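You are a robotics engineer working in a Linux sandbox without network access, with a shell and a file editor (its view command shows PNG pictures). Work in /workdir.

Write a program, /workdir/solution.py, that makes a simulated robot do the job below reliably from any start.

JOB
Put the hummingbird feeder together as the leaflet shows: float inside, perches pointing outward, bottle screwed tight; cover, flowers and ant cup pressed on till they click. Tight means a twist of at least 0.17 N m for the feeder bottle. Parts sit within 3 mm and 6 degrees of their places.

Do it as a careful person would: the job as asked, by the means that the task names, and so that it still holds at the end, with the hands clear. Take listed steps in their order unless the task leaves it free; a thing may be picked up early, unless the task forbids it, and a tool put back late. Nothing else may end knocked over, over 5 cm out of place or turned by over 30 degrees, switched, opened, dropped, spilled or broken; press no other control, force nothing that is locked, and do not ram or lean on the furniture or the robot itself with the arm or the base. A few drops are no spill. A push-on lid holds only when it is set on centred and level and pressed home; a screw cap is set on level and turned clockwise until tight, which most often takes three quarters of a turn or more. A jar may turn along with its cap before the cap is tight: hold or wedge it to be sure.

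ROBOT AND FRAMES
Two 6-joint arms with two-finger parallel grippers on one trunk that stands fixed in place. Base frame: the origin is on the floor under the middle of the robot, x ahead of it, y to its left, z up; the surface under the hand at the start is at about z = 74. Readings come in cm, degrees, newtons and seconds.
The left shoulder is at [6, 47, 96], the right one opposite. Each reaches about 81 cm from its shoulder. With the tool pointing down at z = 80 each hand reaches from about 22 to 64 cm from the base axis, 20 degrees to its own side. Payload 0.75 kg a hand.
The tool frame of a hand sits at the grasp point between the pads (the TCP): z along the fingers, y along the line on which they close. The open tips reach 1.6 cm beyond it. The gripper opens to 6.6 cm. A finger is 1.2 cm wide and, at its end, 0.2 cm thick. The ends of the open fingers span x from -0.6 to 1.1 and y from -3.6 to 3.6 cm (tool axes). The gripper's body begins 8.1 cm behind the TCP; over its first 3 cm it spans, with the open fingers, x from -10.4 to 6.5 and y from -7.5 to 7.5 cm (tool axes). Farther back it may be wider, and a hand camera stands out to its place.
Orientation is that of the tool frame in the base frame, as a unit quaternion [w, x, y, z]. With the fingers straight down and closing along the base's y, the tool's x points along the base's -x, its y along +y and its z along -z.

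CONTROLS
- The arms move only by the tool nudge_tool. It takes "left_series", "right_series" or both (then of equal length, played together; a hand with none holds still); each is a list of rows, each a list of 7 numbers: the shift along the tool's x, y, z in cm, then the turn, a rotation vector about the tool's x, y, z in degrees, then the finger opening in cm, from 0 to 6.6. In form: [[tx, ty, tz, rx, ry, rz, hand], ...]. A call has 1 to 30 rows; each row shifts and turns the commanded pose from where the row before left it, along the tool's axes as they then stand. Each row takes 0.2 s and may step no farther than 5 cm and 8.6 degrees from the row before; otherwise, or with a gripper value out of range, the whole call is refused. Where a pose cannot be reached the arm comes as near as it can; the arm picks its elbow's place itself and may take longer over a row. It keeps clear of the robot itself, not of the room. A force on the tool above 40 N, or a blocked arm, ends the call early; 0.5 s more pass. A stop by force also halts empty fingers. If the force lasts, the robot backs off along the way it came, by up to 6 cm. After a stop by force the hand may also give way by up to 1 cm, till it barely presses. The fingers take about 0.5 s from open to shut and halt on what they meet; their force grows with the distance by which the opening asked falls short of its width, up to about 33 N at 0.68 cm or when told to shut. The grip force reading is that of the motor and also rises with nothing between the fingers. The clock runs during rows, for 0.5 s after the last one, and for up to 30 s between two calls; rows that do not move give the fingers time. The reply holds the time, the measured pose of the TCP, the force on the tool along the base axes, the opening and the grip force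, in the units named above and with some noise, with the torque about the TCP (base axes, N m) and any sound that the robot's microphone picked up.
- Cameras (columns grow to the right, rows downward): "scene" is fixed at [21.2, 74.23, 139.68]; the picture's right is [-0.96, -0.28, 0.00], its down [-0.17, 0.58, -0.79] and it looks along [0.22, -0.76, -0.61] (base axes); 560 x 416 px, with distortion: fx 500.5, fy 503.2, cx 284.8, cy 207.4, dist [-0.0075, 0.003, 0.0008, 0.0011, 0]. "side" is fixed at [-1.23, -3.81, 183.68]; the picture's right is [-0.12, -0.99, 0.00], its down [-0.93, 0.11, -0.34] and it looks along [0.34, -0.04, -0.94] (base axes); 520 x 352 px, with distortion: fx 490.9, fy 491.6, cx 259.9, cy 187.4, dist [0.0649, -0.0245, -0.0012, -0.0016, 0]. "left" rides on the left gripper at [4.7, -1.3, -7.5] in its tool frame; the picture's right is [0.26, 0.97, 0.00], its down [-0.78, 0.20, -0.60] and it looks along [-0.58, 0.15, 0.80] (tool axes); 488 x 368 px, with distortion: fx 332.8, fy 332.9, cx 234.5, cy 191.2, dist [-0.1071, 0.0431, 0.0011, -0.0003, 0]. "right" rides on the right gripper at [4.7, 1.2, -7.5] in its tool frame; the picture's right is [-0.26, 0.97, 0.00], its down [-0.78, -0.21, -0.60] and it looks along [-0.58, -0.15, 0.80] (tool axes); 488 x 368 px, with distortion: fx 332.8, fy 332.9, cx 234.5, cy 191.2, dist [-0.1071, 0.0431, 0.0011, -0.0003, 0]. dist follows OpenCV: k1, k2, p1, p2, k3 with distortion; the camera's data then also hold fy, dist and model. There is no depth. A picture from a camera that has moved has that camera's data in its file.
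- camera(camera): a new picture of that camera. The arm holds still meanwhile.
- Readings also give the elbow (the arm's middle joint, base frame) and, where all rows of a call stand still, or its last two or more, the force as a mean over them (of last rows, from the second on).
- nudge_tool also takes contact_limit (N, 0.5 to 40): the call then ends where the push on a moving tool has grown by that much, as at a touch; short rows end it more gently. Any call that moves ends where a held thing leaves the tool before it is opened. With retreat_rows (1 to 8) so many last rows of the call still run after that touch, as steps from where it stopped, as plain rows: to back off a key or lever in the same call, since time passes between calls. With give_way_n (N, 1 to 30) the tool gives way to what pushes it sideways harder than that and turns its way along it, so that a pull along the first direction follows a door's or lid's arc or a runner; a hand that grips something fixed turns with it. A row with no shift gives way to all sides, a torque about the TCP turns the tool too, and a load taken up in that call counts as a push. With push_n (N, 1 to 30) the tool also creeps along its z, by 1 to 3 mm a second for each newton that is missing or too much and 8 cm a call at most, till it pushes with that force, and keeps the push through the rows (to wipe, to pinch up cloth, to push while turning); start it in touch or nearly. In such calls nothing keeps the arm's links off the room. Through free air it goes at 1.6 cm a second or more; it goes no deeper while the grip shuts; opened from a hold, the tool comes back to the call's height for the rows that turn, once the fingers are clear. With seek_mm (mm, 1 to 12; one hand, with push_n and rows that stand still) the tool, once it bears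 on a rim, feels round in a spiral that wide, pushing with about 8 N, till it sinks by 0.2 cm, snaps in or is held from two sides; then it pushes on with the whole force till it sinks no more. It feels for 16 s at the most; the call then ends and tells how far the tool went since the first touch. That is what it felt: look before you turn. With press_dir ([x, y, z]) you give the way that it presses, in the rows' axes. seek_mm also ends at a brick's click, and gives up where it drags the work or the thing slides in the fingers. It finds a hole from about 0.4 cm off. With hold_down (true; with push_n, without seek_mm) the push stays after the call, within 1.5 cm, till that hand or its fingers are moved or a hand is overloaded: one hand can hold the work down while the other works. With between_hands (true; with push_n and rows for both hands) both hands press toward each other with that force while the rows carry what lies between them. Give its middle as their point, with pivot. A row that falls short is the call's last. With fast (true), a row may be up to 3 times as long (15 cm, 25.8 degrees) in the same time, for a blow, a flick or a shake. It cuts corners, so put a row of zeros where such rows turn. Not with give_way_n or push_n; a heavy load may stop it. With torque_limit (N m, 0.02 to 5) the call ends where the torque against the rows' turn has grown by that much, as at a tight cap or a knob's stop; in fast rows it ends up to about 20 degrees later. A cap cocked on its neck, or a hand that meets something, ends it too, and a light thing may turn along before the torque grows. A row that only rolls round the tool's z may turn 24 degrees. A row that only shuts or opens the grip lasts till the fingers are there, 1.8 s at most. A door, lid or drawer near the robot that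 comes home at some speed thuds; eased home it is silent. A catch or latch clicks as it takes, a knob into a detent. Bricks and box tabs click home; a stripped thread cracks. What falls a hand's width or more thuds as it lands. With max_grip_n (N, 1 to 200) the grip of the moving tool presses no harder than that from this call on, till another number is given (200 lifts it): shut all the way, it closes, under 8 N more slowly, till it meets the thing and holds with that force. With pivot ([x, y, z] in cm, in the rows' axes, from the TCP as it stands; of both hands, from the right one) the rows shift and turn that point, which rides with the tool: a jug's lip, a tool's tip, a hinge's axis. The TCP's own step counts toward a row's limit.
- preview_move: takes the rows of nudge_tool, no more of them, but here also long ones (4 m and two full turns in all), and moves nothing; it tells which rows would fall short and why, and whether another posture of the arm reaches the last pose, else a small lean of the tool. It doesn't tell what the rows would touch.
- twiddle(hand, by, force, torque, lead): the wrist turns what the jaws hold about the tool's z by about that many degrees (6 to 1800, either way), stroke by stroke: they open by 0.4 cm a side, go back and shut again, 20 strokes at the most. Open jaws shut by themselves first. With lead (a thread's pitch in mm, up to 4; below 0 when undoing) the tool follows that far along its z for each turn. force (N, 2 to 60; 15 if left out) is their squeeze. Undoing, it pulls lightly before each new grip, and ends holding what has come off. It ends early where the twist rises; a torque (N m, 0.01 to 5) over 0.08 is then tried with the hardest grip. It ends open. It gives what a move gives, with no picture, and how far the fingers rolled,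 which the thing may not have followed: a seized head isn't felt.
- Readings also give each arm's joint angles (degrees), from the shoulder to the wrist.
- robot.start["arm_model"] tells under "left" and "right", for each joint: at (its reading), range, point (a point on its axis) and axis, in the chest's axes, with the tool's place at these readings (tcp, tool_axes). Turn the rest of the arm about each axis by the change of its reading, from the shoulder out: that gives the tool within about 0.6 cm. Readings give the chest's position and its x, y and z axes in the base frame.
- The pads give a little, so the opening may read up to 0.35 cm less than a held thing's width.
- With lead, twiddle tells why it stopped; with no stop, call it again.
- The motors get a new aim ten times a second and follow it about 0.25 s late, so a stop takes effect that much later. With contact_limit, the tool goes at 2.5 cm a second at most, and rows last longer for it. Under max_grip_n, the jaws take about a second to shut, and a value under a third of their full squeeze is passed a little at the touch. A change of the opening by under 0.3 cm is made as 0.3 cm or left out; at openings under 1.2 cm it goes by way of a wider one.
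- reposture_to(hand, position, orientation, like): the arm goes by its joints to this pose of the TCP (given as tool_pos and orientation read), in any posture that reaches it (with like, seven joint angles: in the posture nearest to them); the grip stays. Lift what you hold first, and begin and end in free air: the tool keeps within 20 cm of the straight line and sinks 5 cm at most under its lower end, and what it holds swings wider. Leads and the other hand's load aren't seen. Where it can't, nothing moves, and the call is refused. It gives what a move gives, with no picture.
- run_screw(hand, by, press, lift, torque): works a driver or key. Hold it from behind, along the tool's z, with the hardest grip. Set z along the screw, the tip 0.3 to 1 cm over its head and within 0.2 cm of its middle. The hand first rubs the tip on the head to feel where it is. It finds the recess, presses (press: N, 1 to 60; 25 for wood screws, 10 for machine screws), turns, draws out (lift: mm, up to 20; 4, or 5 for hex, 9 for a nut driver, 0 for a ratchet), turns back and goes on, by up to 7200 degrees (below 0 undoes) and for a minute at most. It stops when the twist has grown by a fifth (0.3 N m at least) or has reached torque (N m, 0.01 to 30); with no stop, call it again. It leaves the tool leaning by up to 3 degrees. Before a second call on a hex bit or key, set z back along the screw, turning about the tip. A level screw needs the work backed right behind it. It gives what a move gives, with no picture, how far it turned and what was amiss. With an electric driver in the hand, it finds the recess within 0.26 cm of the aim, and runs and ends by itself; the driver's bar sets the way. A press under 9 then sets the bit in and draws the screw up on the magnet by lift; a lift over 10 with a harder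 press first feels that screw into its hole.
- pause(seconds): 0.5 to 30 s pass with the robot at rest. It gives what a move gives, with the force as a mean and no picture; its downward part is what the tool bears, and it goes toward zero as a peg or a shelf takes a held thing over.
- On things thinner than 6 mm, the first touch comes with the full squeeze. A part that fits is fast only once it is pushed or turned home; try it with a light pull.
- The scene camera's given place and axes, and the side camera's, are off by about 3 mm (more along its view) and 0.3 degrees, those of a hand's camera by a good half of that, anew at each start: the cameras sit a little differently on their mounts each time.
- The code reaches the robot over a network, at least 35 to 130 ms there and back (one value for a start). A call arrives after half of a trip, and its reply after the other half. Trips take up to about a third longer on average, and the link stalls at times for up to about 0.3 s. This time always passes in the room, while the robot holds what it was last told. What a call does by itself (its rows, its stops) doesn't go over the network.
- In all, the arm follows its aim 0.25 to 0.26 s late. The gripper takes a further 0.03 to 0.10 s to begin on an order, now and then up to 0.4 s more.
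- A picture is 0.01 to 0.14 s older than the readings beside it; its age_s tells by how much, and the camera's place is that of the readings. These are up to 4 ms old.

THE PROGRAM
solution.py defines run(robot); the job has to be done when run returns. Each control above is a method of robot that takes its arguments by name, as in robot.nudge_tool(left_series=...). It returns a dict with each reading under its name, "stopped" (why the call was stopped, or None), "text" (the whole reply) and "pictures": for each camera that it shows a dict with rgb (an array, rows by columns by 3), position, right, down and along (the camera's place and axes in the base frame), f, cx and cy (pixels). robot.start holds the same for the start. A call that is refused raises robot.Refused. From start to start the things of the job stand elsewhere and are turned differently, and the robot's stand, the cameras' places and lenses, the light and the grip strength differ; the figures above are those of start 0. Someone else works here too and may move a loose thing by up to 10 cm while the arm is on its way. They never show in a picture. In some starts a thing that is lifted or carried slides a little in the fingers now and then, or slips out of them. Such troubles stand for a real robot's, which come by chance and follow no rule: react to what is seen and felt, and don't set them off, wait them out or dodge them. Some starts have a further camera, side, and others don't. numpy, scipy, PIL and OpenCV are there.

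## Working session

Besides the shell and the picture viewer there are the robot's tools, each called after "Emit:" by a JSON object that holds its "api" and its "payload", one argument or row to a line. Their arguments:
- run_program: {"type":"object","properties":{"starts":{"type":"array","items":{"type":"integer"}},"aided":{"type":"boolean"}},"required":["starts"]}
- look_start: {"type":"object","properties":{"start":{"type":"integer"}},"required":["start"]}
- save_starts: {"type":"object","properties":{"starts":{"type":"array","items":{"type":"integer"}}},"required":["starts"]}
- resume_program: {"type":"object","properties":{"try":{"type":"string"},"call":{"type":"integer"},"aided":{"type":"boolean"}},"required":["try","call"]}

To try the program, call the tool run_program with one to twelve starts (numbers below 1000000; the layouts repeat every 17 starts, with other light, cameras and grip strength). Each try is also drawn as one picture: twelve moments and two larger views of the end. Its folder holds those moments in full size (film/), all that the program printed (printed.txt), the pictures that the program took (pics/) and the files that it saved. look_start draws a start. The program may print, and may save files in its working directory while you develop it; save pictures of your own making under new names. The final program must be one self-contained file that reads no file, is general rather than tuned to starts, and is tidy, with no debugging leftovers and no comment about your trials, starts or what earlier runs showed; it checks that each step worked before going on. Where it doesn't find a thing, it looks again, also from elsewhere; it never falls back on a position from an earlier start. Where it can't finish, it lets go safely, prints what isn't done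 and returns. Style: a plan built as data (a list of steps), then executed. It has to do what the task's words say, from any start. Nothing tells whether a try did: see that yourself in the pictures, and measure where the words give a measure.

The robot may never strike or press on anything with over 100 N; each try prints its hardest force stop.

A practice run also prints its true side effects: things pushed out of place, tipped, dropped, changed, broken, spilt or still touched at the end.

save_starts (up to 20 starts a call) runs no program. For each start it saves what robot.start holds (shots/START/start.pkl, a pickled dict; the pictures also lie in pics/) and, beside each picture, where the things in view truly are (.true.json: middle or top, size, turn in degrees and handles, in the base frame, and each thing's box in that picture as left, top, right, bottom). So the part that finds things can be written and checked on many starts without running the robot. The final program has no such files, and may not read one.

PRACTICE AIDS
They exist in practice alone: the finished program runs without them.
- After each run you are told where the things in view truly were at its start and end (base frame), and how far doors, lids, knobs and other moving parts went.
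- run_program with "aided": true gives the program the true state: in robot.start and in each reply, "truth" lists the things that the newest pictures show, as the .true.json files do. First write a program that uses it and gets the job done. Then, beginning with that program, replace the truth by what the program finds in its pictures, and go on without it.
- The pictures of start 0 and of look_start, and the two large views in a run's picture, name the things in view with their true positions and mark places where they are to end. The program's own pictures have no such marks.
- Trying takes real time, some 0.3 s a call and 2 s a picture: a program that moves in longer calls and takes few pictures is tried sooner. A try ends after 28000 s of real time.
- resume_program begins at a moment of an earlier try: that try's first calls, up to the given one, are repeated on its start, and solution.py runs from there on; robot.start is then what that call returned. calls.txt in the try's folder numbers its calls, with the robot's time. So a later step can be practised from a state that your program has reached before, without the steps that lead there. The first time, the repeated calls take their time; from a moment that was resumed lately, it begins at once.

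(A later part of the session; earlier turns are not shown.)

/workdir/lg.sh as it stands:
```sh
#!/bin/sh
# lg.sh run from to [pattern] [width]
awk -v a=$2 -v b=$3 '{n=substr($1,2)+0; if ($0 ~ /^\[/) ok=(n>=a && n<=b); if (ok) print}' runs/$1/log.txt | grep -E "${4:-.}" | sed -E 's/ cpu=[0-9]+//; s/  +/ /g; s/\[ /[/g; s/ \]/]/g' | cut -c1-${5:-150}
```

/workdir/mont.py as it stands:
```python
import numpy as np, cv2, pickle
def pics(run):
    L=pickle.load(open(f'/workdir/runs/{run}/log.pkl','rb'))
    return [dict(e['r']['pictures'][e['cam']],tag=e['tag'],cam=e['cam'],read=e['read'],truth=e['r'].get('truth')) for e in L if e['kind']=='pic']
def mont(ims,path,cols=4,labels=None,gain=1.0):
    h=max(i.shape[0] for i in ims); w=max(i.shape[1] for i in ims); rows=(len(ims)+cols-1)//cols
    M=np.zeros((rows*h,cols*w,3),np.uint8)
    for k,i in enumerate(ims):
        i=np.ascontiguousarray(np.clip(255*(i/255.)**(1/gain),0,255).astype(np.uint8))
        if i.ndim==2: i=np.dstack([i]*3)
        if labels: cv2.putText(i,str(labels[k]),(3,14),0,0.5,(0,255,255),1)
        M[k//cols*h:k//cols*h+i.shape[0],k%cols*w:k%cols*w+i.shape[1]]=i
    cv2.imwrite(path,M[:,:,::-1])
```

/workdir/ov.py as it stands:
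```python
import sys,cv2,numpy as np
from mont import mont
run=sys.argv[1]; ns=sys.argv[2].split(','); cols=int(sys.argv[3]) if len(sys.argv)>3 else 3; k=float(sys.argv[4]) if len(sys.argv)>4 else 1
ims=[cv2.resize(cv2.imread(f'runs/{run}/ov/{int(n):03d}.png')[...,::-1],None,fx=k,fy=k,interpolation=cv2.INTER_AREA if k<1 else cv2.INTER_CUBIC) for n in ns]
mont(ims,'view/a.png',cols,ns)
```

Emit:
{"api": "run_program", "payload": {
  "starts": [141,142,143,144,145,146,147,148,149,150,151,152],
  "aided": true
}}

```text
start 141: the program ran to its end; ended at 992 s after 698 calls; force stops 0; side effects: none; picture: runs/037_start141/film.png
truly, at the start (base frame, cm): feeder base middle [52.9, 8.3, 75.3], turned -172.0 degrees; feeder float middle [41.6, 22.5, 74.9], turned -140.0 degrees; feeder perch middle [64.0, -17.1, 74.5], turned 114.0 degrees; feeder perch middle [57.1, -21.2, 74.5], turned 124.0 degrees; feeder perch middle [38.3, 0.5, 74.5], turned 70.0 degrees; feeder perch middle [47.6, -35.5, 74.5], turned -55.0 degrees; feeder cover middle [44.6, 41.2, 75.5], turned 76.0 degrees; feeder flower middle [35.1, 12.9, 75.2], turned 157.0 degrees; feeder flower middle [59.1, 22.1, 75.2], turned -22.0 degrees; feeder flower middle [63.9, 41.1, 75.2], turned 82.0 degrees; feeder flower middle [49.4, 25.3, 75.2], turned 13.0 degrees; feeder bottle middle [58.4, -9.1, 80.3], turned -84.0 degrees; ant cup middle [57.8, -34.9, 75.9], turned -175.0 degrees; perch block middle [43.5, -18.0, 74.9], turned -90.0 degrees; bottle block middle [58.4, -9.1, 74.9], turned -84.0 degrees; flower block middle [58.5, 34.0, 74.8], turned -90.0 degrees
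truly, at the end (base frame, cm): feeder base middle [48.3, 55.9, 75.3], turned 179.0 degrees; feeder perch middle [57.2, 55.7, 75.8], turned -1.0 degrees; feeder perch middle [39.4, 56.1, 75.8], turned 179.0 degrees; feeder perch middle [48.5, 64.8, 75.8], turned 89.0 degrees; feeder perch middle [48.1, 47.0, 75.8], turned -91.0 degrees; feeder cover middle [48.3, 55.9, 77.5], turned 5.0 degrees; feeder flower middle [52.6, 56.2, 77.5], turned -31.0 degrees; feeder flower middle [48.6, 51.6, 77.5], turned 130.0 degrees; feeder flower middle [48.0, 60.1, 77.5], turned -32.0 degrees; feeder flower middle [43.9, 55.5, 77.5], turned 166.0 degrees; feeder bottle middle [48.3, 55.9, 83.5], turned -140.0 degrees; ant cup middle [48.3, 55.9, 90.8], turned -69.0 degrees; flower block middle [58.5, 34.0, 74.8], turned -90.0 degrees
done

start 142: the program ran to its end; ended at 845 s after 656 calls; force stops 0; side effects: none; picture: runs/037_start142/film.png
truly, at the start (base frame, cm): feeder base middle [35.4, -2.6, 75.3], turned -44.0 degrees; feeder float middle [28.2, 24.0, 74.9], turned -13.0 degrees; feeder perch middle [57.5, -25.1, 74.5], turned 6.0 degrees; feeder perch middle [33.6, -45.9, 74.5], turned -98.0 degrees; feeder perch middle [26.7, -18.7, 74.5], turned 174.0 degrees; feeder perch middle [25.7, -40.5, 74.5], turned -120.0 degrees; feeder cover middle [34.7, 36.8, 75.5], turned -164.0 degrees; feeder flower middle [46.2, 37.9, 75.2], turned 45.0 degrees; feeder flower middle [37.6, 14.0, 75.2], turned -71.0 degrees; feeder flower middle [51.7, 11.7, 75.2], turned -112.0 degrees; feeder flower middle [51.8, 3.9, 75.2], turned 110.0 degrees; feeder bottle middle [62.3, -37.2, 76.6], turned -41.0 degrees; ant cup middle [63.9, -27.1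, 75.9], turned -175.0 degrees; perch block middle [33.5, -28.0, 74.9], turned -90.0 degrees; bottle block middle [47.5, -21.0, 74.9], turned -90.0 degrees; flower block middle [48.5, 24.0, 74.8], turned -90.0 degrees
truly, at the end (base frame, cm): feeder base middle [35.6, -3.0, 75.3], turned -47.0 degrees; feeder float middle [35.6, -3.0, 75.3], turned -103.0 degrees; feeder perch middle [41.7, -9.5, 75.8], turned -47.0 degrees; feeder perch middle [29.5, 3.5, 75.8], turned 133.0 degrees; feeder perch middle [29.1, -9.1, 75.8], turned -137.0 degrees; feeder perch middle [42.1, 3.1, 75.8], turned 43.0 degrees; feeder cover middle [35.6, -3.0, 77.5], turned -48.0 degrees; feeder flower middle [38.6, -6.2, 77.5], turned 24.0 degrees; feeder flower middle [32.7, 0.2, 77.5], turned 76.0 degrees; feeder flower middle [32.4, -6.0, 77.5], turned -155.0 degrees; feeder flower middle [38.8, -0.1, 77.5], turned 61.0 degrees; feeder bottle middle [35.6, -3.0, 83.5], turned 140.0 degrees; ant cup middle [35.6, -3.0, 90.8], turned -91.0 degrees; perch block middle [33.5, -28.0, 74.9], turned -90.0 degrees
done

start 143: the program ran to its end; ended at 1072 s after 824 calls; force stops 0; side effects: none; picture: runs/037_start143/film.png
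truly, at the start (base frame, cm): feeder base middle [46.5, 9.0, 75.3], turned -90.0 degrees; feeder float middle [44.8, 22.1, 74.9], turned 121.0 degrees; feeder perch middle [58.8, 2.5, 74.5], turned 80.0 degrees; feeder perch middle [30.5, 7.1, 74.5], turned 154.0 degrees; feeder perch middle [40.9, -34.8, 74.5], turned 0.0 degrees; feeder perch middle [31.4, -10.5, 74.5], turned 81.0 degrees; feeder cover middle [38.6, 41.4, 75.5], turned -123.0 degrees; feeder flower middle [62.3, 41.3, 75.2], turned 26.0 degrees; feeder flower middle [31.6, 24.5, 75.2], turned -2.0 degrees; feeder flower middle [55.0, 22.3, 75.2], turned -41.0 degrees; feeder flower middle [58.8, 29.8, 75.2], turned -77.0 degrees; feeder bottle middle [70.4, -25.6, 76.6], turned -1.0 degrees; ant cup middle [50.5, -22.3, 75.9], turned 107.0 degrees; flower block middle [53.5, 34.0, 74.8], turned -90.0 degrees; perch block middle [38.5, -18.0, 74.9], turned -90.0 degrees; bottle block middle [52.5, -11.0, 74.9], turned -90.0 degrees
truly, at the end (base frame, cm): feeder base middle [54.3, -43.7, 75.3], turned 120.0 degrees; feeder float middle [54.3, -43.7, 75.3], turned -148.0 degrees; feeder perch middle [46.6, -48.2, 75.8], turned -150.0 degrees; feeder perch middle [58.8, -51.4, 75.8], turned -60.0 degrees; feeder perch middle [49.8, -36.0, 75.8], turned 120.0 degrees; feeder perch middle [62.0, -39.2, 75.8], turned 31.0 degrees; feeder cover middle [54.3, -43.7, 77.5], turned 29.0 degrees; feeder flower middle [56.5, -47.4, 77.5], turned 13.0 degrees; feeder flower middle [50.6, -45.7, 77.5], turned 48.0 degrees; feeder flower middle [52.2, -39.9, 77.5], turned 120.0 degrees; feeder flower middle [58.1, -41.5, 77.5], turned 48.0 degrees; feeder bottle middle [54.3, -43.7, 83.5], turned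 -103.0 degrees; ant cup middle [54.3, -43.7, 90.8], turned -74.0 degrees; flower block middle [53.5, 34.0, 74.8], turned -90.0 degrees
done

start 144: the program ran to its end; ended at 1089 s after 807 calls; force stops 0; side effects: none; picture: runs/037_start144/film.png
truly, at the start (base frame, cm): feeder base middle [41.1, 2.2, 75.3], turned 107.0 degrees; feeder float middle [45.8, 16.4, 74.9], turned 2.0 degrees; feeder perch middle [56.7, 11.2, 74.5], turned 68.0 degrees; feeder perch middle [29.5, -17.9, 75.5], turned -52.0 degrees; feeder perch middle [40.1, -40.4, 74.5], turned 15.0 degrees; feeder perch middle [55.7, -24.3, 74.5], turned 150.0 degrees; feeder cover middle [34.9, 30.4, 75.5], turned -85.0 degrees; feeder flower middle [33.7, 18.0, 75.2], turned 107.0 degrees; feeder flower middle [35.7, 43.8, 75.2], turned -4.0 degrees; feeder flower middle [44.9, 35.3, 75.2], turned -63.0 degrees; feeder flower middle [63.8, 43.9, 75.2], turned -117.0 degrees; feeder bottle middle [57.5, -4.9, 76.6], turned 70.0 degrees; ant cup middle [59.2, -34.1, 75.9], turned 161.0 degrees; perch block middle [36.4, -22.7, 74.9], turned -89.0 degrees; bottle block middle [52.5, -16.0, 74.9], turned -90.0 degrees; flower block middle [53.5, 29.0, 74.8], turned -90.0 degrees
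truly, at the end (base frame, cm): feeder base middle [35.3, 1.8, 75.3], turned 82.0 degrees; feeder float middle [35.3, 1.9, 75.3], turned 87.0 degrees; feeder perch middle [36.5, 10.7, 75.8], turned 82.0 degrees; feeder perch middle [44.1, 0.7, 75.8], turned -8.0 degrees; feeder perch middle [26.4, 3.0, 75.8], turned 173.0 degrees; feeder perch middle [34.1, -7.0, 75.8], turned -98.0 degrees; feeder cover middle [35.3, 1.8, 77.5], turned -98.0 degrees; feeder flower middle [31.1, 2.4, 77.5], turned -9.0 degrees; feeder flower middle [39.6, 1.3, 77.5], turned 29.0 degrees; feeder flower middle [35.9, 6.1, 77.5], turned 11.0 degrees; feeder flower middle [34.6, -2.5, 77.5], turned -169.0 degrees; feeder bottle middle [35.3, 1.8, 83.5], turned -13.0 degrees; ant cup middle [35.3, 1.8, 90.8], turned 39.0 degrees; perch block middle [36.4, -22.7, 74.9], turned -89.0 degrees; flower block middle [53.5, 29.0, 74.8], turned -90.0 degrees
done

start 145: the program ran to its end; ended at 938 s after 695 calls; force stops 0; side effects: none; picture: runs/037_start145/film.png
truly, at the start (base frame, cm): feeder base middle [40.2, 19.8, 75.3], turned -92.0 degrees; feeder float middle [46.2, 61.9, 74.9], turned 80.0 degrees; feeder perch middle [58.2, -9.3, 74.5], turned 98.0 degrees; feeder perch middle [27.6, -11.6, 75.3], turned -17.0 degrees; feeder perch middle [27.0, 5.0, 74.5], turned -91.0 degrees; feeder perch middle [40.7, -11.3, 74.5], turned 139.0 degrees; feeder cover middle [38.0, 50.1, 75.5], turned -177.0 degrees; feeder flower middle [33.2, 36.1, 75.2], turned -61.0 degrees; feeder flower middle [63.0, 45.2, 75.2], turned -115.0 degrees; feeder flower middle [27.4, 18.2, 75.2], turned 38.0 degrees; feeder flower middle [52.5, 24.9, 75.2], turned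 61.0 degrees; feeder bottle middle [44.1, 0.8, 80.3], turned -74.0 degrees; ant cup middle [51.5, -15.8, 75.9], turned 176.0 degrees; perch block middle [31.2, -9.6, 74.9], turned -105.0 degrees; bottle block middle [44.1, 0.8, 74.9], turned -74.0 degrees; flower block middle [48.5, 44.0, 74.8], turned -90.0 degrees
truly, at the end (base frame, cm): feeder base middle [40.4, 20.2, 75.3], turned -96.0 degrees; feeder float middle [40.4, 20.2, 75.3], turned 69.0 degrees; feeder perch middle [49.3, 19.2, 75.8], turned -6.0 degrees; feeder perch middle [31.6, 21.1, 75.8], turned 174.0 degrees; feeder perch middle [39.5, 11.3, 75.8], turned -97.0 degrees; feeder perch middle [41.4, 29.0, 75.8], turned 84.0 degrees; feeder cover middle [40.4, 20.2, 77.5], turned 174.0 degrees; feeder flower middle [36.1, 20.6, 77.5], turned -131.0 degrees; feeder flower middle [44.7, 19.6, 77.5], turned -60.0 degrees; feeder flower middle [40.8, 24.4, 77.5], turned -169.0 degrees; feeder flower middle [39.9, 15.8, 77.5], turned -98.0 degrees; feeder bottle middle [40.4, 20.2, 83.5], turned -104.0 degrees; ant cup middle [40.4, 20.2, 90.8], turned -99.0 degrees; flower block middle [48.5, 44.0, 74.8], turned -90.0 degrees
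done

start 146: the program ran to its end; ended at 836 s after 616 calls; force stops 0; side effects: none; picture: runs/037_start146/film.png
truly, at the start (base frame, cm): feeder base middle [44.2, -4.1, 75.3], turned -91.0 degrees; feeder float middle [52.8, 8.8, 74.9], turned 21.0 degrees; feeder perch middle [30.0, 0.2, 74.5], turned 140.0 degrees; feeder perch middle [53.0, -34.7, 74.5], turned 176.0 degrees; feeder perch middle [60.9, -28.0, 74.5], turned 8.0 degrees; feeder perch middle [46.1, -37.1, 74.5], turned -135.0 degrees; feeder cover middle [39.6, 32.8, 75.5], turned 80.0 degrees; feeder flower middle [58.8, 23.8, 75.2], turned 168.0 degrees; feeder flower middle [58.1, 0.2, 75.2], turned -172.0 degrees; feeder flower middle [64.5, 24.3, 75.2], turned 159.0 degrees; feeder flower middle [58.2, -10.1, 75.2], turned -51.0 degrees; feeder bottle middle [47.5, -48.3, 76.6], turned -141.0 degrees; ant cup middle [70.5, -27.6, 75.9], turned 24.0 degrees; perch block middle [38.5, -28.0, 74.9], turned -90.0 degrees; bottle block middle [52.5, -21.0, 74.9], turned -90.0 degrees; flower block middle [53.5, 24.0, 74.8], turned -90.0 degrees
truly, at the end (base frame, cm): feeder base middle [40.2, -7.0, 75.3], turned -95.0 degrees; feeder float middle [40.2, -6.9, 75.3], turned 18.0 degrees; feeder perch middle [49.1, -7.7, 75.8], turned -5.0 degrees; feeder perch middle [40.9, 1.8, 75.8], turned 85.0 degrees; feeder perch middle [31.3, -6.3, 75.8], turned 175.0 degrees; feeder perch middle [39.4, -15.9, 75.8], turned -95.0 degrees; feeder cover middle [40.2, -7.0, 77.5], turned -4.0 degrees; feeder flower middle [40.5, -2.7, 77.5], turned 67.0 degrees; feeder flower middle [44.4, -7.4, 77.5], turned -148.0 degrees; feeder flower middle [35.8, -6.6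, 77.5], turned 122.0 degrees; feeder flower middle [39.9, -11.3, 77.5], turned 31.0 degrees; feeder bottle middle [40.2, -7.0, 83.5], turned 136.0 degrees; ant cup middle [40.2, -7.0, 90.8], turned 128.0 degrees; perch block middle [38.5, -28.0, 74.9], turned -90.0 degrees
done

start 147: the program ran to its end; ended at 1252 s after 988 calls; force stops 0; side effects: none; picture: runs/037_start147/film.png
truly, at the start (base frame, cm): feeder base middle [39.2, 1.9, 75.3], turned -136.0 degrees; feeder float middle [36.4, 26.9, 74.9], turned -102.0 degrees; feeder perch middle [38.1, -23.6, 75.3], turned 166.0 degrees; feeder perch middle [60.3, -17.8, 74.5], turned 157.0 degrees; feeder perch middle [36.0, -40.1, 74.5], turned -83.0 degrees; feeder perch middle [53.8, -27.1, 74.5], turned -89.0 degrees; feeder cover middle [32.6, 43.5, 75.5], turned -149.0 degrees; feeder flower middle [26.3, 23.4, 75.2], turned 151.0 degrees; feeder flower middle [57.3, 41.4, 75.2], turned -146.0 degrees; feeder flower middle [24.1, 3.4, 75.2], turned 174.0 degrees; feeder flower middle [37.9, 18.8, 75.2], turned -107.0 degrees; feeder bottle middle [46.1, -15.5, 80.3], turned -90.0 degrees; ant cup middle [45.6, -27.5, 75.9], turned 105.0 degrees; perch block middle [33.8, -22.8, 74.9], turned -100.0 degrees; bottle block middle [46.1, -15.5, 74.9], turned -90.0 degrees; flower block middle [48.5, 29.0, 74.8], turned -90.0 degrees
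truly, at the end (base frame, cm): feeder base middle [33.7, 3.0, 75.3], turned 178.0 degrees; feeder float middle [33.7, 3.0, 75.3], turned 84.0 degrees; feeder perch middle [33.4, -5.9, 75.8], turned -92.0 degrees; feeder perch middle [34.0, 11.9, 75.8], turned 88.0 degrees; feeder perch middle [42.6, 2.8, 75.8], turned -1.0 degrees; feeder perch middle [24.8, 3.3, 75.8], turned 178.0 degrees; feeder cover middle [33.7, 3.0, 77.5], turned -93.0 degrees; feeder flower middle [38.1, 2.9, 77.5], turned 51.0 degrees; feeder flower middle [33.4, -1.3, 77.5], turned 178.0 degrees; feeder flower middle [29.5, 3.2, 77.5], turned -2.0 degrees; feeder flower middle [33.8, 7.2, 77.5], turned -147.0 degrees; feeder bottle middle [33.7, 3.0, 83.5], turned 134.0 degrees; ant cup middle [33.7, 3.0, 90.8], turned 43.0 degrees; flower block middle [48.5, 29.0, 74.8], turned -90.0 degrees; perch block middle [33.8, -22.8, 74.9], turned -100.0 degrees
done

start 148: the program ran to its end; ended at 964 s after 756 calls; force stops 0; side effects: hum bottle is still touched; picture: runs/037_start148/film.png
truly, at the start (base frame, cm): feeder base middle [50.4, 1.0, 75.3], turned 21.0 degrees; feeder float middle [37.9, 20.1, 74.9], turned -156.0 degrees; feeder perch middle [36.0, -3.9, 74.5], turned 97.0 degrees; feeder perch middle [75.8, -27.9, 74.5], turned -8.0 degrees; feeder perch middle [37.0, -40.4, 74.5], turned -144.0 degrees; feeder perch middle [37.2, -15.3, 74.5], turned 7.0 degrees; feeder cover middle [43.8, 41.5, 75.5], turned 44.0 degrees; feeder flower middle [51.4, 27.9, 75.2], turned 165.0 degrees; feeder flower middle [54.7, 16.9, 75.2], turned -77.0 degrees; feeder flower middle [60.5, 41.6, 75.2], turned 127.0 degrees; feeder flower middle [52.9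, 21.6, 75.2], turned -24.0 degrees; feeder bottle middle [49.5, -42.4, 76.6], turned 159.0 degrees; ant cup middle [53.1, -29.4, 75.9], turned 95.0 degrees; perch block middle [43.5, -23.0, 74.9], turned -90.0 degrees; flower block middle [58.5, 29.0, 74.8], turned -90.0 degrees; bottle block middle [57.5, -16.0, 74.9], turned -90.0 degrees
truly, at the end (base frame, cm): feeder base middle [31.8, 16.0, 75.3], turned 48.0 degrees; feeder float middle [31.7, 15.9, 75.3], turned 150.0 degrees; feeder perch middle [38.3, 10.0, 75.9], turned -42.0 degrees; feeder perch middle [37.7, 22.5, 75.9], turned 48.0 degrees; feeder perch middle [25.8, 9.4, 75.8], turned -132.0 degrees; feeder perch middle [25.2, 22.0, 75.8], turned 138.0 degrees; feeder cover middle [31.0, 4.9, 88.0], turned 68.0 degrees; feeder flower middle [38.4, -6.5, 74.7], turned -86.0 degrees; feeder flower middle [31.6, 6.6, 84.2], turned -107.0 degrees; feeder flower middle [30.4, 3.2, 92.0], turned -111.0 degrees; feeder bottle middle [37.3, 2.5, 87.9], turned 67.0 degrees; ant cup middle [53.1, -29.4, 75.9], turned 95.0 degrees; bottle block middle [57.5, -16.0, 74.9], turned -90.0 degrees; perch block middle [43.5, -23.0, 74.9], turned -90.0 degrees; feeder leaflet middle [74.5, 4.8, 87.3], turned -85.0 degrees; flower block middle [58.5, 29.0, 74.8], turned -90.0 degrees
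CRASH set the bottle into the neck           ^^^^^^^^^^^^^^^^^^^^^^^^^^^^
RuntimeError: enough

start 149: the program ran to its end; ended at 905 s after 641 calls; force stops 0; side effects: none; picture: runs/037_start149/film.png
truly, at the start (base frame, cm): feeder base middle [29.9, 0.7, 75.3], turned 114.0 degrees; feeder float middle [45.3, 10.7, 74.9], turned -96.0 degrees; feeder perch middle [40.7, -38.8, 74.5], turned 24.0 degrees; feeder perch middle [22.5, -24.1, 74.5], turned -88.0 degrees; feeder perch middle [23.0, -36.9, 74.5], turned 3.0 degrees; feeder perch middle [43.7, -30.2, 74.5], turned 171.0 degrees; feeder cover middle [32.9, 24.1, 75.5], turned 172.0 degrees; feeder flower middle [27.1, 45.8, 75.2], turned -110.0 degrees; feeder flower middle [21.9, 21.3, 75.2], turned 124.0 degrees; feeder flower middle [41.2, 41.8, 75.2], turned 88.0 degrees; feeder flower middle [46.1, 5.0, 75.2], turned 46.0 degrees; feeder bottle middle [46.4, -4.7, 76.6], turned -152.0 degrees; ant cup middle [62.2, -26.1, 75.9], turned 89.0 degrees; flower block middle [43.5, 29.0, 74.8], turned -90.0 degrees; bottle block middle [42.5, -16.0, 74.9], turned -90.0 degrees; perch block middle [28.5, -23.0, 74.9], turned -90.0 degrees
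truly, at the end (base frame, cm): feeder base middle [30.6, 6.8, 75.3], turned 84.0 degrees; feeder float middle [30.6, 6.7, 75.3], turned -116.0 degrees; feeder perch middle [31.6, 15.6, 75.8], turned 84.0 degrees; feeder perch middle [39.5, 5.8, 75.8], turned -6.0 degrees; feeder perch middle [21.8, 7.7, 75.8], turned 174.0 degrees; feeder perch middle [29.7, -2.1, 75.8], turned -96.0 degrees; feeder cover middle [30.6, 6.8, 77.5], turned 174.0 degrees; feeder flower middle [30.3, 2.4, 77.5], turned -42.0 degrees; feeder flower middle [35.0, 6.3, 77.5], turned -41.0 degrees; feeder flower middle [31.1, 11.0, 77.5], turned -114.0 degrees; feeder flower middle [26.4, 7.3, 77.5], turned 84.0 degrees; feeder bottle middle [30.6, 6.8, 83.5], turned 25.0 degrees; ant cup middle [30.6, 6.8, 90.8], turned -178.0 degrees; flower block middle [43.5, 29.0, 74.8], turned -90.0 degrees; perch block middle [28.5, -23.0, 74.9], turned -90.0 degrees
done

start 150: the program ran to its end; ended at 1006 s after 756 calls; force stops 0; side effects: none; picture: runs/037_start150/film.png
truly, at the start (base frame, cm): feeder base middle [38.1, 4.7, 75.3], turned 4.0 degrees; feeder float middle [38.4, 20.0, 74.9], turned 52.0 degrees; feeder perch middle [51.8, -22.3, 74.5], turned 165.0 degrees; feeder perch middle [30.8, -38.3, 74.5], turned -131.0 degrees; feeder perch middle [51.0, -30.1, 74.5], turned -54.0 degrees; feeder perch middle [43.7, -23.4, 74.5], turned -105.0 degrees; feeder cover middle [29.1, 33.4, 75.5], turned 53.0 degrees; feeder flower middle [30.2, 46.7, 75.2], turned 158.0 degrees; feeder flower middle [24.1, 9.3, 75.2], turned 73.0 degrees; feeder flower middle [44.9, 19.3, 75.2], turned 53.0 degrees; feeder flower middle [55.8, 46.3, 75.2], turned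 178.0 degrees; feeder bottle middle [41.1, -11.0, 80.3], turned -83.0 degrees; ant cup middle [36.5, -23.9, 75.9], turned -102.0 degrees; perch block middle [28.5, -18.0, 74.9], turned -90.0 degrees; bottle block middle [41.1, -11.0, 74.9], turned -83.0 degrees; feeder leaflet middle [61.9, 9.0, 87.3], turned -90.0 degrees
truly, at the end (base frame, cm): feeder base middle [38.9, 5.0, 75.3], turned 3.0 degrees; feeder float middle [38.9, 5.0, 75.3], turned 174.0 degrees; feeder perch middle [39.4, -3.9, 75.8], turned -86.0 degrees; feeder perch middle [47.7, 5.6, 75.8], turned 3.0 degrees; feeder perch middle [38.3, 13.9, 75.8], turned 93.0 degrees; feeder perch middle [29.9, 4.5, 75.8], turned -177.0 degrees; feeder cover middle [38.9, 5.0, 77.5], turned 93.0 degrees; feeder flower middle [43.1, 5.2, 77.5], turned -177.0 degrees; feeder flower middle [39.1, 0.7, 77.5], turned -124.0 degrees; feeder flower middle [34.5, 4.8, 77.5], turned 129.0 degrees; feeder flower middle [38.6, 9.4, 77.5], turned 147.0 degrees; feeder bottle middle [38.9, 5.0, 83.5], turned -178.0 degrees; ant cup middle [38.9, 5.0, 90.8], turned -130.0 degrees; flower block middle [43.5, 34.0, 74.8], turned -90.0 degrees
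done

start 151: the program ran to its end; ended at 920 s after 660 calls; force stops 0; side effects: none; picture: runs/037_start151/film.png
truly, at the start (base frame, cm): feeder base middle [40.0, 9.9, 75.3], turned -92.0 degrees; feeder float middle [55.0, 37.5, 74.9], turned 56.0 degrees; feeder perch middle [25.6, 10.2, 74.5], turned -161.0 degrees; feeder perch middle [23.3, -38.2, 74.5], turned -147.0 degrees; feeder perch middle [28.3, -30.5, 74.5], turned 90.0 degrees; feeder perch middle [21.7, -26.1, 74.5], turned -3.0 degrees; feeder cover middle [32.9, 48.1, 75.5], turned -95.0 degrees; feeder flower middle [49.3, 43.9, 75.2], turned -26.0 degrees; feeder flower middle [33.5, 36.7, 75.2], turned 129.0 degrees; feeder flower middle [48.7, 30.7, 75.2], turned 123.0 degrees; feeder flower middle [29.0, 32.4, 75.2], turned 91.0 degrees; feeder bottle middle [25.9, 22.7, 76.6], turned -98.0 degrees; ant cup middle [52.6, -19.4, 75.9], turned 58.0 degrees; perch block middle [28.5, -18.0, 74.9], turned -90.0 degrees; bottle block middle [42.5, -11.0, 74.9], turned -90.0 degrees; flower block middle [43.5, 34.0, 74.8], turned -90.0 degrees
truly, at the end (base frame, cm): feeder base middle [46.8, -34.7, 75.3], turned 176.0 degrees; feeder float middle [46.7, -34.7, 75.3], turned -145.0 degrees; feeder perch middle [55.7, -35.2, 75.8], turned -4.0 degrees; feeder perch middle [37.9, -34.0, 75.8], turned 176.0 degrees; feeder perch middle [47.4, -25.7, 75.8], turned 87.0 degrees; feeder perch middle [46.1, -43.5, 75.8], turned -98.0 degrees; feeder cover middle [46.8, -34.7, 77.5], turned 176.0 degrees; feeder flower middle [46.6, -39.0, 77.5], turned -58.0 degrees; feeder flower middle [47.1, -30.4, 77.5], turned -94.0 degrees; feeder flower middle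 [42.4, -34.4, 77.5], turned 158.0 degrees; feeder flower middle [51.2, -34.9, 77.5], turned 15.0 degrees; feeder bottle middle [46.8, -34.7, 83.5], turned -40.0 degrees; ant cup middle [46.8, -34.7, 90.8], turned 40.0 degrees; flower block middle [43.5, 34.0, 74.8], turned -90.0 degrees
done

start 152: the program ran to its end; ended at 903 s after 689 calls; force stops 0; side effects: none; picture: runs/037_start152/film.png
truly, at the start (base frame, cm): feeder base middle [29.7, 13.5, 75.3], turned 13.0 degrees; feeder float middle [21.9, 28.3, 74.9], turned 21.0 degrees; feeder perch middle [34.2, -2.6, 75.1], turned 177.0 degrees; feeder perch middle [52.1, -23.1, 74.5], turned 10.0 degrees; feeder perch middle [21.7, -7.2, 74.5], turned -25.0 degrees; feeder perch middle [56.6, -12.1, 74.5], turned -144.0 degrees; feeder cover middle [28.5, 42.0, 75.5], turned -90.0 degrees; feeder flower middle [30.3, 52.0, 75.2], turned 146.0 degrees; feeder flower middle [33.4, 32.6, 75.2], turned -161.0 degrees; feeder flower middle [35.4, 27.6, 75.2], turned -12.0 degrees; feeder flower middle [44.5, 27.4, 75.2], turned 68.0 degrees; feeder bottle middle [27.8, -32.8, 76.6], turned 59.0 degrees; ant cup middle [40.6, -16.4, 75.9], turned -3.0 degrees; perch block middle [28.5, -13.0, 74.9], turned -90.0 degrees; bottle block middle [42.5, -6.0, 74.9], turned -90.0 degrees; feeder leaflet middle [59.5, 19.7, 87.3], turned -88.0 degrees
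truly, at the end (base frame, cm): feeder base middle [47.5, -36.2, 75.3], turned 19.0 degrees; feeder float middle [47.4, -36.2, 75.3], turned 129.0 degrees; feeder perch middle [55.9, -33.3, 75.8], turned 19.0 degrees; feeder perch middle [39.0, -39.1, 75.8], turned -161.0 degrees; feeder perch middle [50.3, -44.6, 75.8], turned -72.0 degrees; feeder perch middle [44.6, -27.8, 75.8], turned 109.0 degrees; feeder cover middle [47.5, -36.2, 77.5], turned 19.0 degrees; feeder flower middle [48.8, -40.3, 77.5], turned -179.0 degrees; feeder flower middle [51.5, -34.9, 77.5], turned -89.0 degrees; feeder flower middle [43.3, -37.7, 77.5], turned -125.0 degrees; feeder flower middle [46.1, -32.2, 77.5], turned -88.0 degrees; feeder bottle middle [47.5, -36.2, 83.5], turned 62.0 degrees; ant cup middle [47.5, -36.2, 90.8], turned -125.0 degrees; flower block middle [43.5, 39.0, 74.8], turned -90.0 degrees
done
```

```bash
cd /workdir; grep -H "PRINT" runs/037_*/log.txt | cut -c9-200; grep STEP runs/037_start148/log.txt | tail -3; ./lg.sh 037_start148 640 760 "STEP|MOVE|PRINT|SINK|locate|measure|sits|send|grip" 190
```

```text
_start143/log.txt:[152 t=216 cpu=21] PRINT   the left arm was stopped: stopped in row 8 (left hand): the held thing left the tool; the commanded pose is now the measured one
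_start143/log.txt:[294 t=399 cpu=44] PRINT   the left arm was stopped: stopped in row 18 (left hand): the held thing left the tool; the commanded pose is now the measured one
_start147/log.txt:[587 t=706 cpu=63] PRINT   the perch does not go home
_start148/log.txt:[261 t=333 cpu=31] PRINT   the left arm was stopped: stopped in row 4 (left hand): the held thing left the tool; the commanded pose is now the measured one
_start148/log.txt:[718 t=896 cpu=67] PRINT   the feeder is not where it was
_start148/log.txt:[751 t=956 cpu=72] PRINT   the right arm has nowhere to look from
_start148/log.txt:[754 t=962 cpu=73] PRINT   the right arm was stopped: out of reach
_start148/log.txt:[756 t=964 cpu=73] PRINT   the right arm was stopped: out of reach
_start150/log.txt:[144 t=215 cpu=19] PRINT   the fingers missed the flower
[478 t=604 cpu=50] STEP 12 set perch 4 in, pointing outward
[580 t=721 cpu=54] STEP 13 stand the feeder where the bottle can be screwed in
[580 t=721 cpu=57] STEP 14 set the bottle into the neck
[644 t=807] SINK 1.58 snapped 0 -0.04,0.00,2.04/-0,-0,1 -0.04,0.13,1.93/0,0,-0 -0.12,0.10,1.85/-0,-1,1 0.12,0.07,1.91/-1,-3,2 -0.07,-0.05,1.66/-1,-2,0 -0.01,-0.02,1.61/-1,-2,2 0.07,0.02,1.58
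[656 t=818] SINK 1.58 snapped 0 0.13,0.11,2.26/-0,-1,-0 0.09,-0.12,1.99/-0,-1,0 0.04,-0.18,1.61/-2,-4,1 0.16,-0.05,1.57/-1,-3,3 0.23,0.07,1.58/-2,-2,5 0.28,0.13,1.57/-0,1,3
[672 t=832] SINK 0.93 snapped 0 0.07,-0.27,1.99/-1,-1,-1 0.05,-0.23,2.00/-0,-3,0 0.10,-0.16,2.06/-0,-0,0 0.05,-0.09,2.01/-0,1,-0 0.02,-0.09,1.87/-1,-0,2 0.03,-0.22,1.43/-0,-1,0 0.01,-0.19,1.
[687 t=845] SINK 0.92 snapped 0 0.11,0.06,1.43/0,1,-1 0.06,-0.00,1.34/1,0,-2 0.10,0.06,1.36/-0,-1,-2 0.10,0.02,1.32/-1,0,-2 0.09,0.01,1.16/1,-0,-1 0.03,-0.05,0.93/-1,0,-0 0.12,-0.05,0.94/0,1
[698 t=855] SINK 0.89 snapped 0 0.03,-0.23,1.03/-1,-4,-1 0.07,-0.09,0.94/-1,-5,1 0.12,-0.00,0.90/-1,1,2 0.15,0.03,0.89/2,2,7 0.11,-0.02,0.89/-0,0,3
[702 t=859] measure_held bottle 0.16/54 [0. 0. 0. -0. 0. 0.] ERR [-0.7 -0.9 1.] tilt 13/12
[702 t=859] locate feeder 0 [0. 0. 0. -0. -0. -0.] score 0.00 share 0.00 pts 0 ERR [12.1 -5.5 -1.7] tilt 0/12
[704 t=864] locate feeder 0 [0. 0. -0. 0. 0. 0.] score 0.00 share 0.00 pts 0 ERR [10.6 -2.4 -14.4] tilt 0/83
[706 t=867] locate feeder 0 [0. 0. 0. -0. -0. 0.] score 0.00 share 0.00 pts 0 ERR [8. 6.9 -16.7] tilt 0/77
[708 t=873] locate feeder 0 [0. 0. -0. 0. 0. -0.] score 0.80 share 0.75 pts 15 ERR [5.6 16.2 -14.2] tilt 0/49
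[710 t=878] locate feeder 0 [0. 0. 0. -0. -0. 0.] score 0.03 share 0.02 pts 8 ERR [16.2 0.7 -15.3] tilt 0/31
[710 t=878] locate feeder 0 [0. 0. -0. 0. 0. 0.] score 0.05 share 0.06 pts 7 ERR [16.2 0.7 -15.3] tilt 0/31
[712 t=884] locate feeder 0 [0. 0. 0. -0. -0. -0.] score 0.00 share 0.00 pts 0 ERR [3.2 -4.8 -22.1] tilt 0/98
[714 t=889] locate feeder 0 [0. 0. -0. 0. 0. 0.] score 0.76 share 0.57 pts 4 ERR [7. 12.8 -16.] tilt 0/27
[716 t=892] locate feeder 0 [0. 0. 0. -0. -0. 0.] score 0.37 share 0.11 pts 11 ERR [13. 9.9 -14.] tilt 0/56
[716 t=892] locate feeder 0 [0. 0. -0. 0. 0. 0.] score 0.61 share 0.33 pts 3 ERR [13. 9.9 -14.] tilt 0/56
[718 t=896] locate feeder 0 [0. 0. 0. -0. -0. 0.] score 0.10 share 0.12 pts 23 ERR [-5.7 6.5 -14.6] tilt 0/76
[718 t=896] locate feeder 0 [0. 0. -0. 0. 0. 0.] score 0.76 share 0.66 pts 23 ERR [-5.7 6.5 -14.6] tilt 0/76
[718 t=896] PRINT the feeder is not where it was
[719 t=898] grip right 5.02 [2.1 2.4 -2.8] 32.5
[721 t=906] send right 30 {} gap 5.03 F [-2.8, -5.0, 18.0] T [-0.46, -0.29, 0.17] {'heard': 'pop'}
[722 t=909] send right 12 {} gap 5.03 F [-0.2, -1.4, 3.2] T [0.27, 0.18, 0.0] {'heard': 'pop'}
[723 t=909] measure_held bottle 0.61/192 [-0.55 0.65 0.74 8.37 4.76 2.85] ERR [-0.1 -0.5 0.2] tilt 101/99
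[730 t=916] locate bottle 0 [0. 0. 0. 0. 0. 0.] score 0.53 share 0.26 pts 76 ERR [0. -1. -2.1] tilt 90/110
[732 t=918] locate bottle 0 [0. 0. 0. 0. 0. 0.] score 0.50 share 0.23 pts 139 ERR [-0.1 -1. -2.] tilt 90/110
[732 t=918] locate bottle 0 [0. 0. 0. 0. 0. 0.] score 0.49 share 0.25 pts 78 ERR [-0.1 -1. -2.] tilt 90/110
[734 t=924] locate bottle 0 [0. 0. 0. 0. 0. 0.] score 0.51 share 0.20 pts 93 ERR [-0.1 -1. -2.] tilt 90/110
[734 t=924] locate bottle 0.5966066788588069 [1.08 0.87 -0.02 0.87 0.37 -5.21] score 0.60 share 0.37 pts 63 ERR [0.5 -0.4 -2.1] tilt 91/110
[736 t=927] locate bottle 0.652738093438352 [0.32 0.51 2.28 1.46 0.69 -9.51] score 0.65 share 0.42 pts 192 ERR [-0.2 -0.2 -0.] tilt 93/110
[736 t=927] MOVE next_move 7.3 bottle right w 5.2 tilts 49 45 from [48.19 -4.08 78.55] up [-1. -0. -0.04] to [39.79 7.79 77.95] 
[738 t=935] locate bottle 0.5944722808324405 [-0.32 -0.19 0.08 0.33 0.13 3.41] score 0.59 share 0.28 pts 89 ERR [-0.1 -0.3 0.] tilt 93/110
[741 t=938] locate bottle 0.6307949116994631 [-0.4 -0.2 -0.1 3.38 1.05 3.75] score 0.63 share 0.36 pts 220 ERR [-0.1 -0.3 -0.5] tilt 96/110
[743 t=941] grip right 5.03 [-2. -2.5 0.2] 33.0
[745 t=942] measure_held bottle 0.63/167 [-0.15 -0.6 2.36 14.11 6.15 3.62] ERR [-0.2 -0.5 0.3] tilt 112/110
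[747 t=948] measure_held bottle 0.44/115 [-0.01 -0.1 0.07 -0.32 -0.68 0.12] ERR [-0.2 -0.3 -0.1] tilt 16/20
[747 t=948] locate feeder 0 [0. 0. 0. -0. -0. -0.] score 0.00 share 0.00 pts 0 ERR [8. -8.2 0.] tilt 0/0
[749 t=952] locate feeder 0 [0. 0. -0. 0. 0. 0.] score 0.49 share 0.20 pts 17 ERR [8. -8.2 0.] tilt 0/0
[751 t=956] locate feeder 0.6692836068059103 [-8.48 7.87 -0.02 -0.1 0.09 -35.38] score 0.67 share 0.41 pts 82 ERR [-0.5 -0.3 -0.] tilt 0/0
[751 t=956] PRINT the right arm has nowhere to look from
[752 t=957] grip right 5.03 [-0.9 -2.7 -3.2] 32.7
[753 t=961] send right 13 {} gap 5.03 F [-1.3, -2.3, -1.2] T [-0.08, -0.05, 0.0] {'stopped': 'stopped in row 13 (right hand): the arm was blocked; the commanded pose is now the measured one'
[754 t=962] send right 9 {} gap 5.03 F [-1.4, -1.6, -2.1] T [-0.09, -0.03, 0.07] {'right hand out of reach, approached as far as the arm can': 'row 3 (row 3: joint 2, 3 at its end (1 is at t
[754 t=962] PRINT the right arm was stopped: out of reach
[755 t=963] grip right 5.03 [-0.7 -0.9 -1.9] 32.3
[756 t=964] send right 9 {} gap 5.03 F [-2.6, -3.4, -4.2] T [-0.07, -0.05, 0.08] {'right hand out of reach, approached as far as the arm can': 'row 3 (row 3: joint 2, 3 at its end (1 is at t
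[756 t=964] PRINT the right arm was stopped: out of reach
```

```bash
cd /workdir && ./lg.sh 037_start148 580 702 "MOVE|PRINT|SINK|locate|measure|sits|send|grip" 330 | sed 's/ score / s/'; python ov.py 037_start148 $(grep -E "measure_held" runs/037_start148/log.txt | awk '{print substr($1,2)}' | awk '$1>580&&$1<703' | tail -4 | tr '\n' ',' | sed 's/,$//') 2
```

```text
[580 t=721] locate feeder 0.853634783573076 [0.22 -0.14 0.03 -0.07 0.19 -0.8] s0.85 share 0.74 pts 111 ERR [-0.1 -0.5 0.] tilt 0/0
[580 t=721] sits perch True [0. 0. 0. 0. 0. 0.] share 0.91 pts 112 ERR [-0.2 -0.4 0.] tilt 0/0
[580 t=721] MOVE better_site inf
[580 t=721] MOVE next_move 8.7 bottle right w 5.2 tilts 40 52 from [49.71 -43. 76.62] up [-1. -0. 0.] to [40.14 7.77 77.98] 
[583 t=737] locate bottle 0.824810973656007 [-0.07 -0.01 0.04 -0.36 -0.45 -0.18] s0.82 share 0.70 pts 277 ERR [-0.4 -0.4 0.1] tilt 89/90
[586 t=739] locate bottle 0.8203559537862024 [-0.02 0. 0.05 -0.07 -0.03 0.09] s0.82 share 0.68 pts 514 ERR [-0.4 -0.4 0.2] tilt 89/90
[588 t=742] grip right 5.03 [5.5 -0.3 0.4] 32.2
[590 t=743] measure_held bottle 0.52/198 [-0.01 0.07 0.07 0.29 0.41 0.47] ERR [-0.3 -0.5 0.2] tilt 90/90
[593 t=752] measure_held bottle 0.19/59 [0. 0. 0. -0. 0. 0.] ERR [-0.5 -0.6 0.6] tilt 9/9
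[593 t=752] locate feeder 0 [0. 0. -0.03 0.07 -0.19 0.] s0.92 share 0.85 pts 46 ERR [-0.1 -0.5 0.] tilt 0/0
[595 t=758] locate feeder 0.9048885853472306 [0.06 0.03 -0.01 0.09 0.05 -0.43] s0.90 share 0.82 pts 89 ERR [-0. -0.5 -0.] tilt 0/0
[597 t=764] measure_held bottle 0.21/73 [0. 0. 0. 0. 0. 0.] ERR [-1. -0.8 0.5] tilt 5/5
[597 t=764] locate feeder 0.8959447876333757 [-0.39 -0. 0.08 -0.11 -0.26 0.15] s0.90 share 0.80 pts 55 ERR [-0.4 -0.5 0.1] tilt 0/0
[600 t=767] measure_held bottle 0.15/58 [0. 0. 0. 0. -0. -0.] ERR [-1. -0.8 0.5] tilt 0/3
[600 t=767] locate feeder 0 [0. 0. -0.06 0.02 0.21 -0.] s0.00 share 0.00 pts 0 ERR [-0.4 -0.4 0.] tilt 0/0
[609 t=775] SINK 1.56 snapped 0 0.13,0.44,1.59/-1,-0,7 0.26,0.56,1.57/-1,-2,6 0.28,0.59,1.56/-0,-2,8 0.39,0.76,1.59/-1,-2,2
[619 t=784] SINK 1.57 snapped 0 0.17,-0.09,1.62/1,1,4 0.21,-0.05,1.57/-2,-4,4 0.24,-0.02,1.57/-1,-3,6 0.24,0.01,1.59/-1,-3,3
[632 t=796] SINK 1.55 snapped 0 0.10,0.41,1.89/1,1,0 0.09,0.06,1.67/-1,-1,1 0.01,0.22,1.70/0,0,0 0.01,0.22,1.56/-1,-0,3 0.06,0.23,1.55/-1,-1,3 0.07,0.24,1.55/-0,-0,6 0.09,0.28,1.58/0,-2,1
[644 t=807] SINK 1.58 snapped 0 -0.04,0.00,2.04/-0,-0,1 -0.04,0.13,1.93/0,0,-0 -0.12,0.10,1.85/-0,-1,1 0.12,0.07,1.91/-1,-3,2 -0.07,-0.05,1.66/-1,-2,0 -0.01,-0.02,1.61/-1,-2,2 0.07,0.02,1.58/-1,-2,3 0.06,0.04,1.60/-1,-1,1
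[656 t=818] SINK 1.58 snapped 0 0.13,0.11,2.26/-0,-1,-0 0.09,-0.12,1.99/-0,-1,0 0.04,-0.18,1.61/-2,-4,1 0.16,-0.05,1.57/-1,-3,3 0.23,0.07,1.58/-2,-2,5 0.28,0.13,1.57/-0,1,3
[672 t=832] SINK 0.93 snapped 0 0.07,-0.27,1.99/-1,-1,-1 0.05,-0.23,2.00/-0,-3,0 0.10,-0.16,2.06/-0,-0,0 0.05,-0.09,2.01/-0,1,-0 0.02,-0.09,1.87/-1,-0,2 0.03,-0.22,1.43/-0,-1,0 0.01,-0.19,1.19/-1,-1,-0 -0.01,-0.19,0.97/-0,-1,0 0.06,-0.12,0.93/-1,-1,1 0.09,-0.09,0.95/0,0,-1
[687 t=845] SINK 0.92 snapped 0 0.11,0.06,1.43/0,1,-1 0.06,-0.00,1.34/1,0,-2 0.10,0.06,1.36/-0,-1,-2 0.10,0.02,1.32/-1,0,-2 0.09,0.01,1.16/1,-0,-1 0.03,-0.05,0.93/-1,0,-0 0.12,-0.05,0.94/0,1,-0 0.13,-0.03,0.92/-0,-2,2 0.14,-0.01,0.94/-1,-1,-1
[698 t=855] SINK 0.89 snapped 0 0.03,-0.23,1.03/-1,-4,-1 0.07,-0.09,0.94/-1,-5,1 0.12,-0.00,0.90/-1,1,2 0.15,0.03,0.89/2,2,7 0.11,-0.02,0.89/-0,0,3
[702 t=859] measure_held bottle 0.16/54 [0. 0. 0. -0. 0. 0.] ERR [-0.7 -0.9 1.] tilt 13/12
[702 t=859] locate feeder 0 [0. 0. 0. -0. -0. -0.] s0.00 share 0.00 pts 0 ERR [12.1 -5.5 -1.7] tilt 0/12
```

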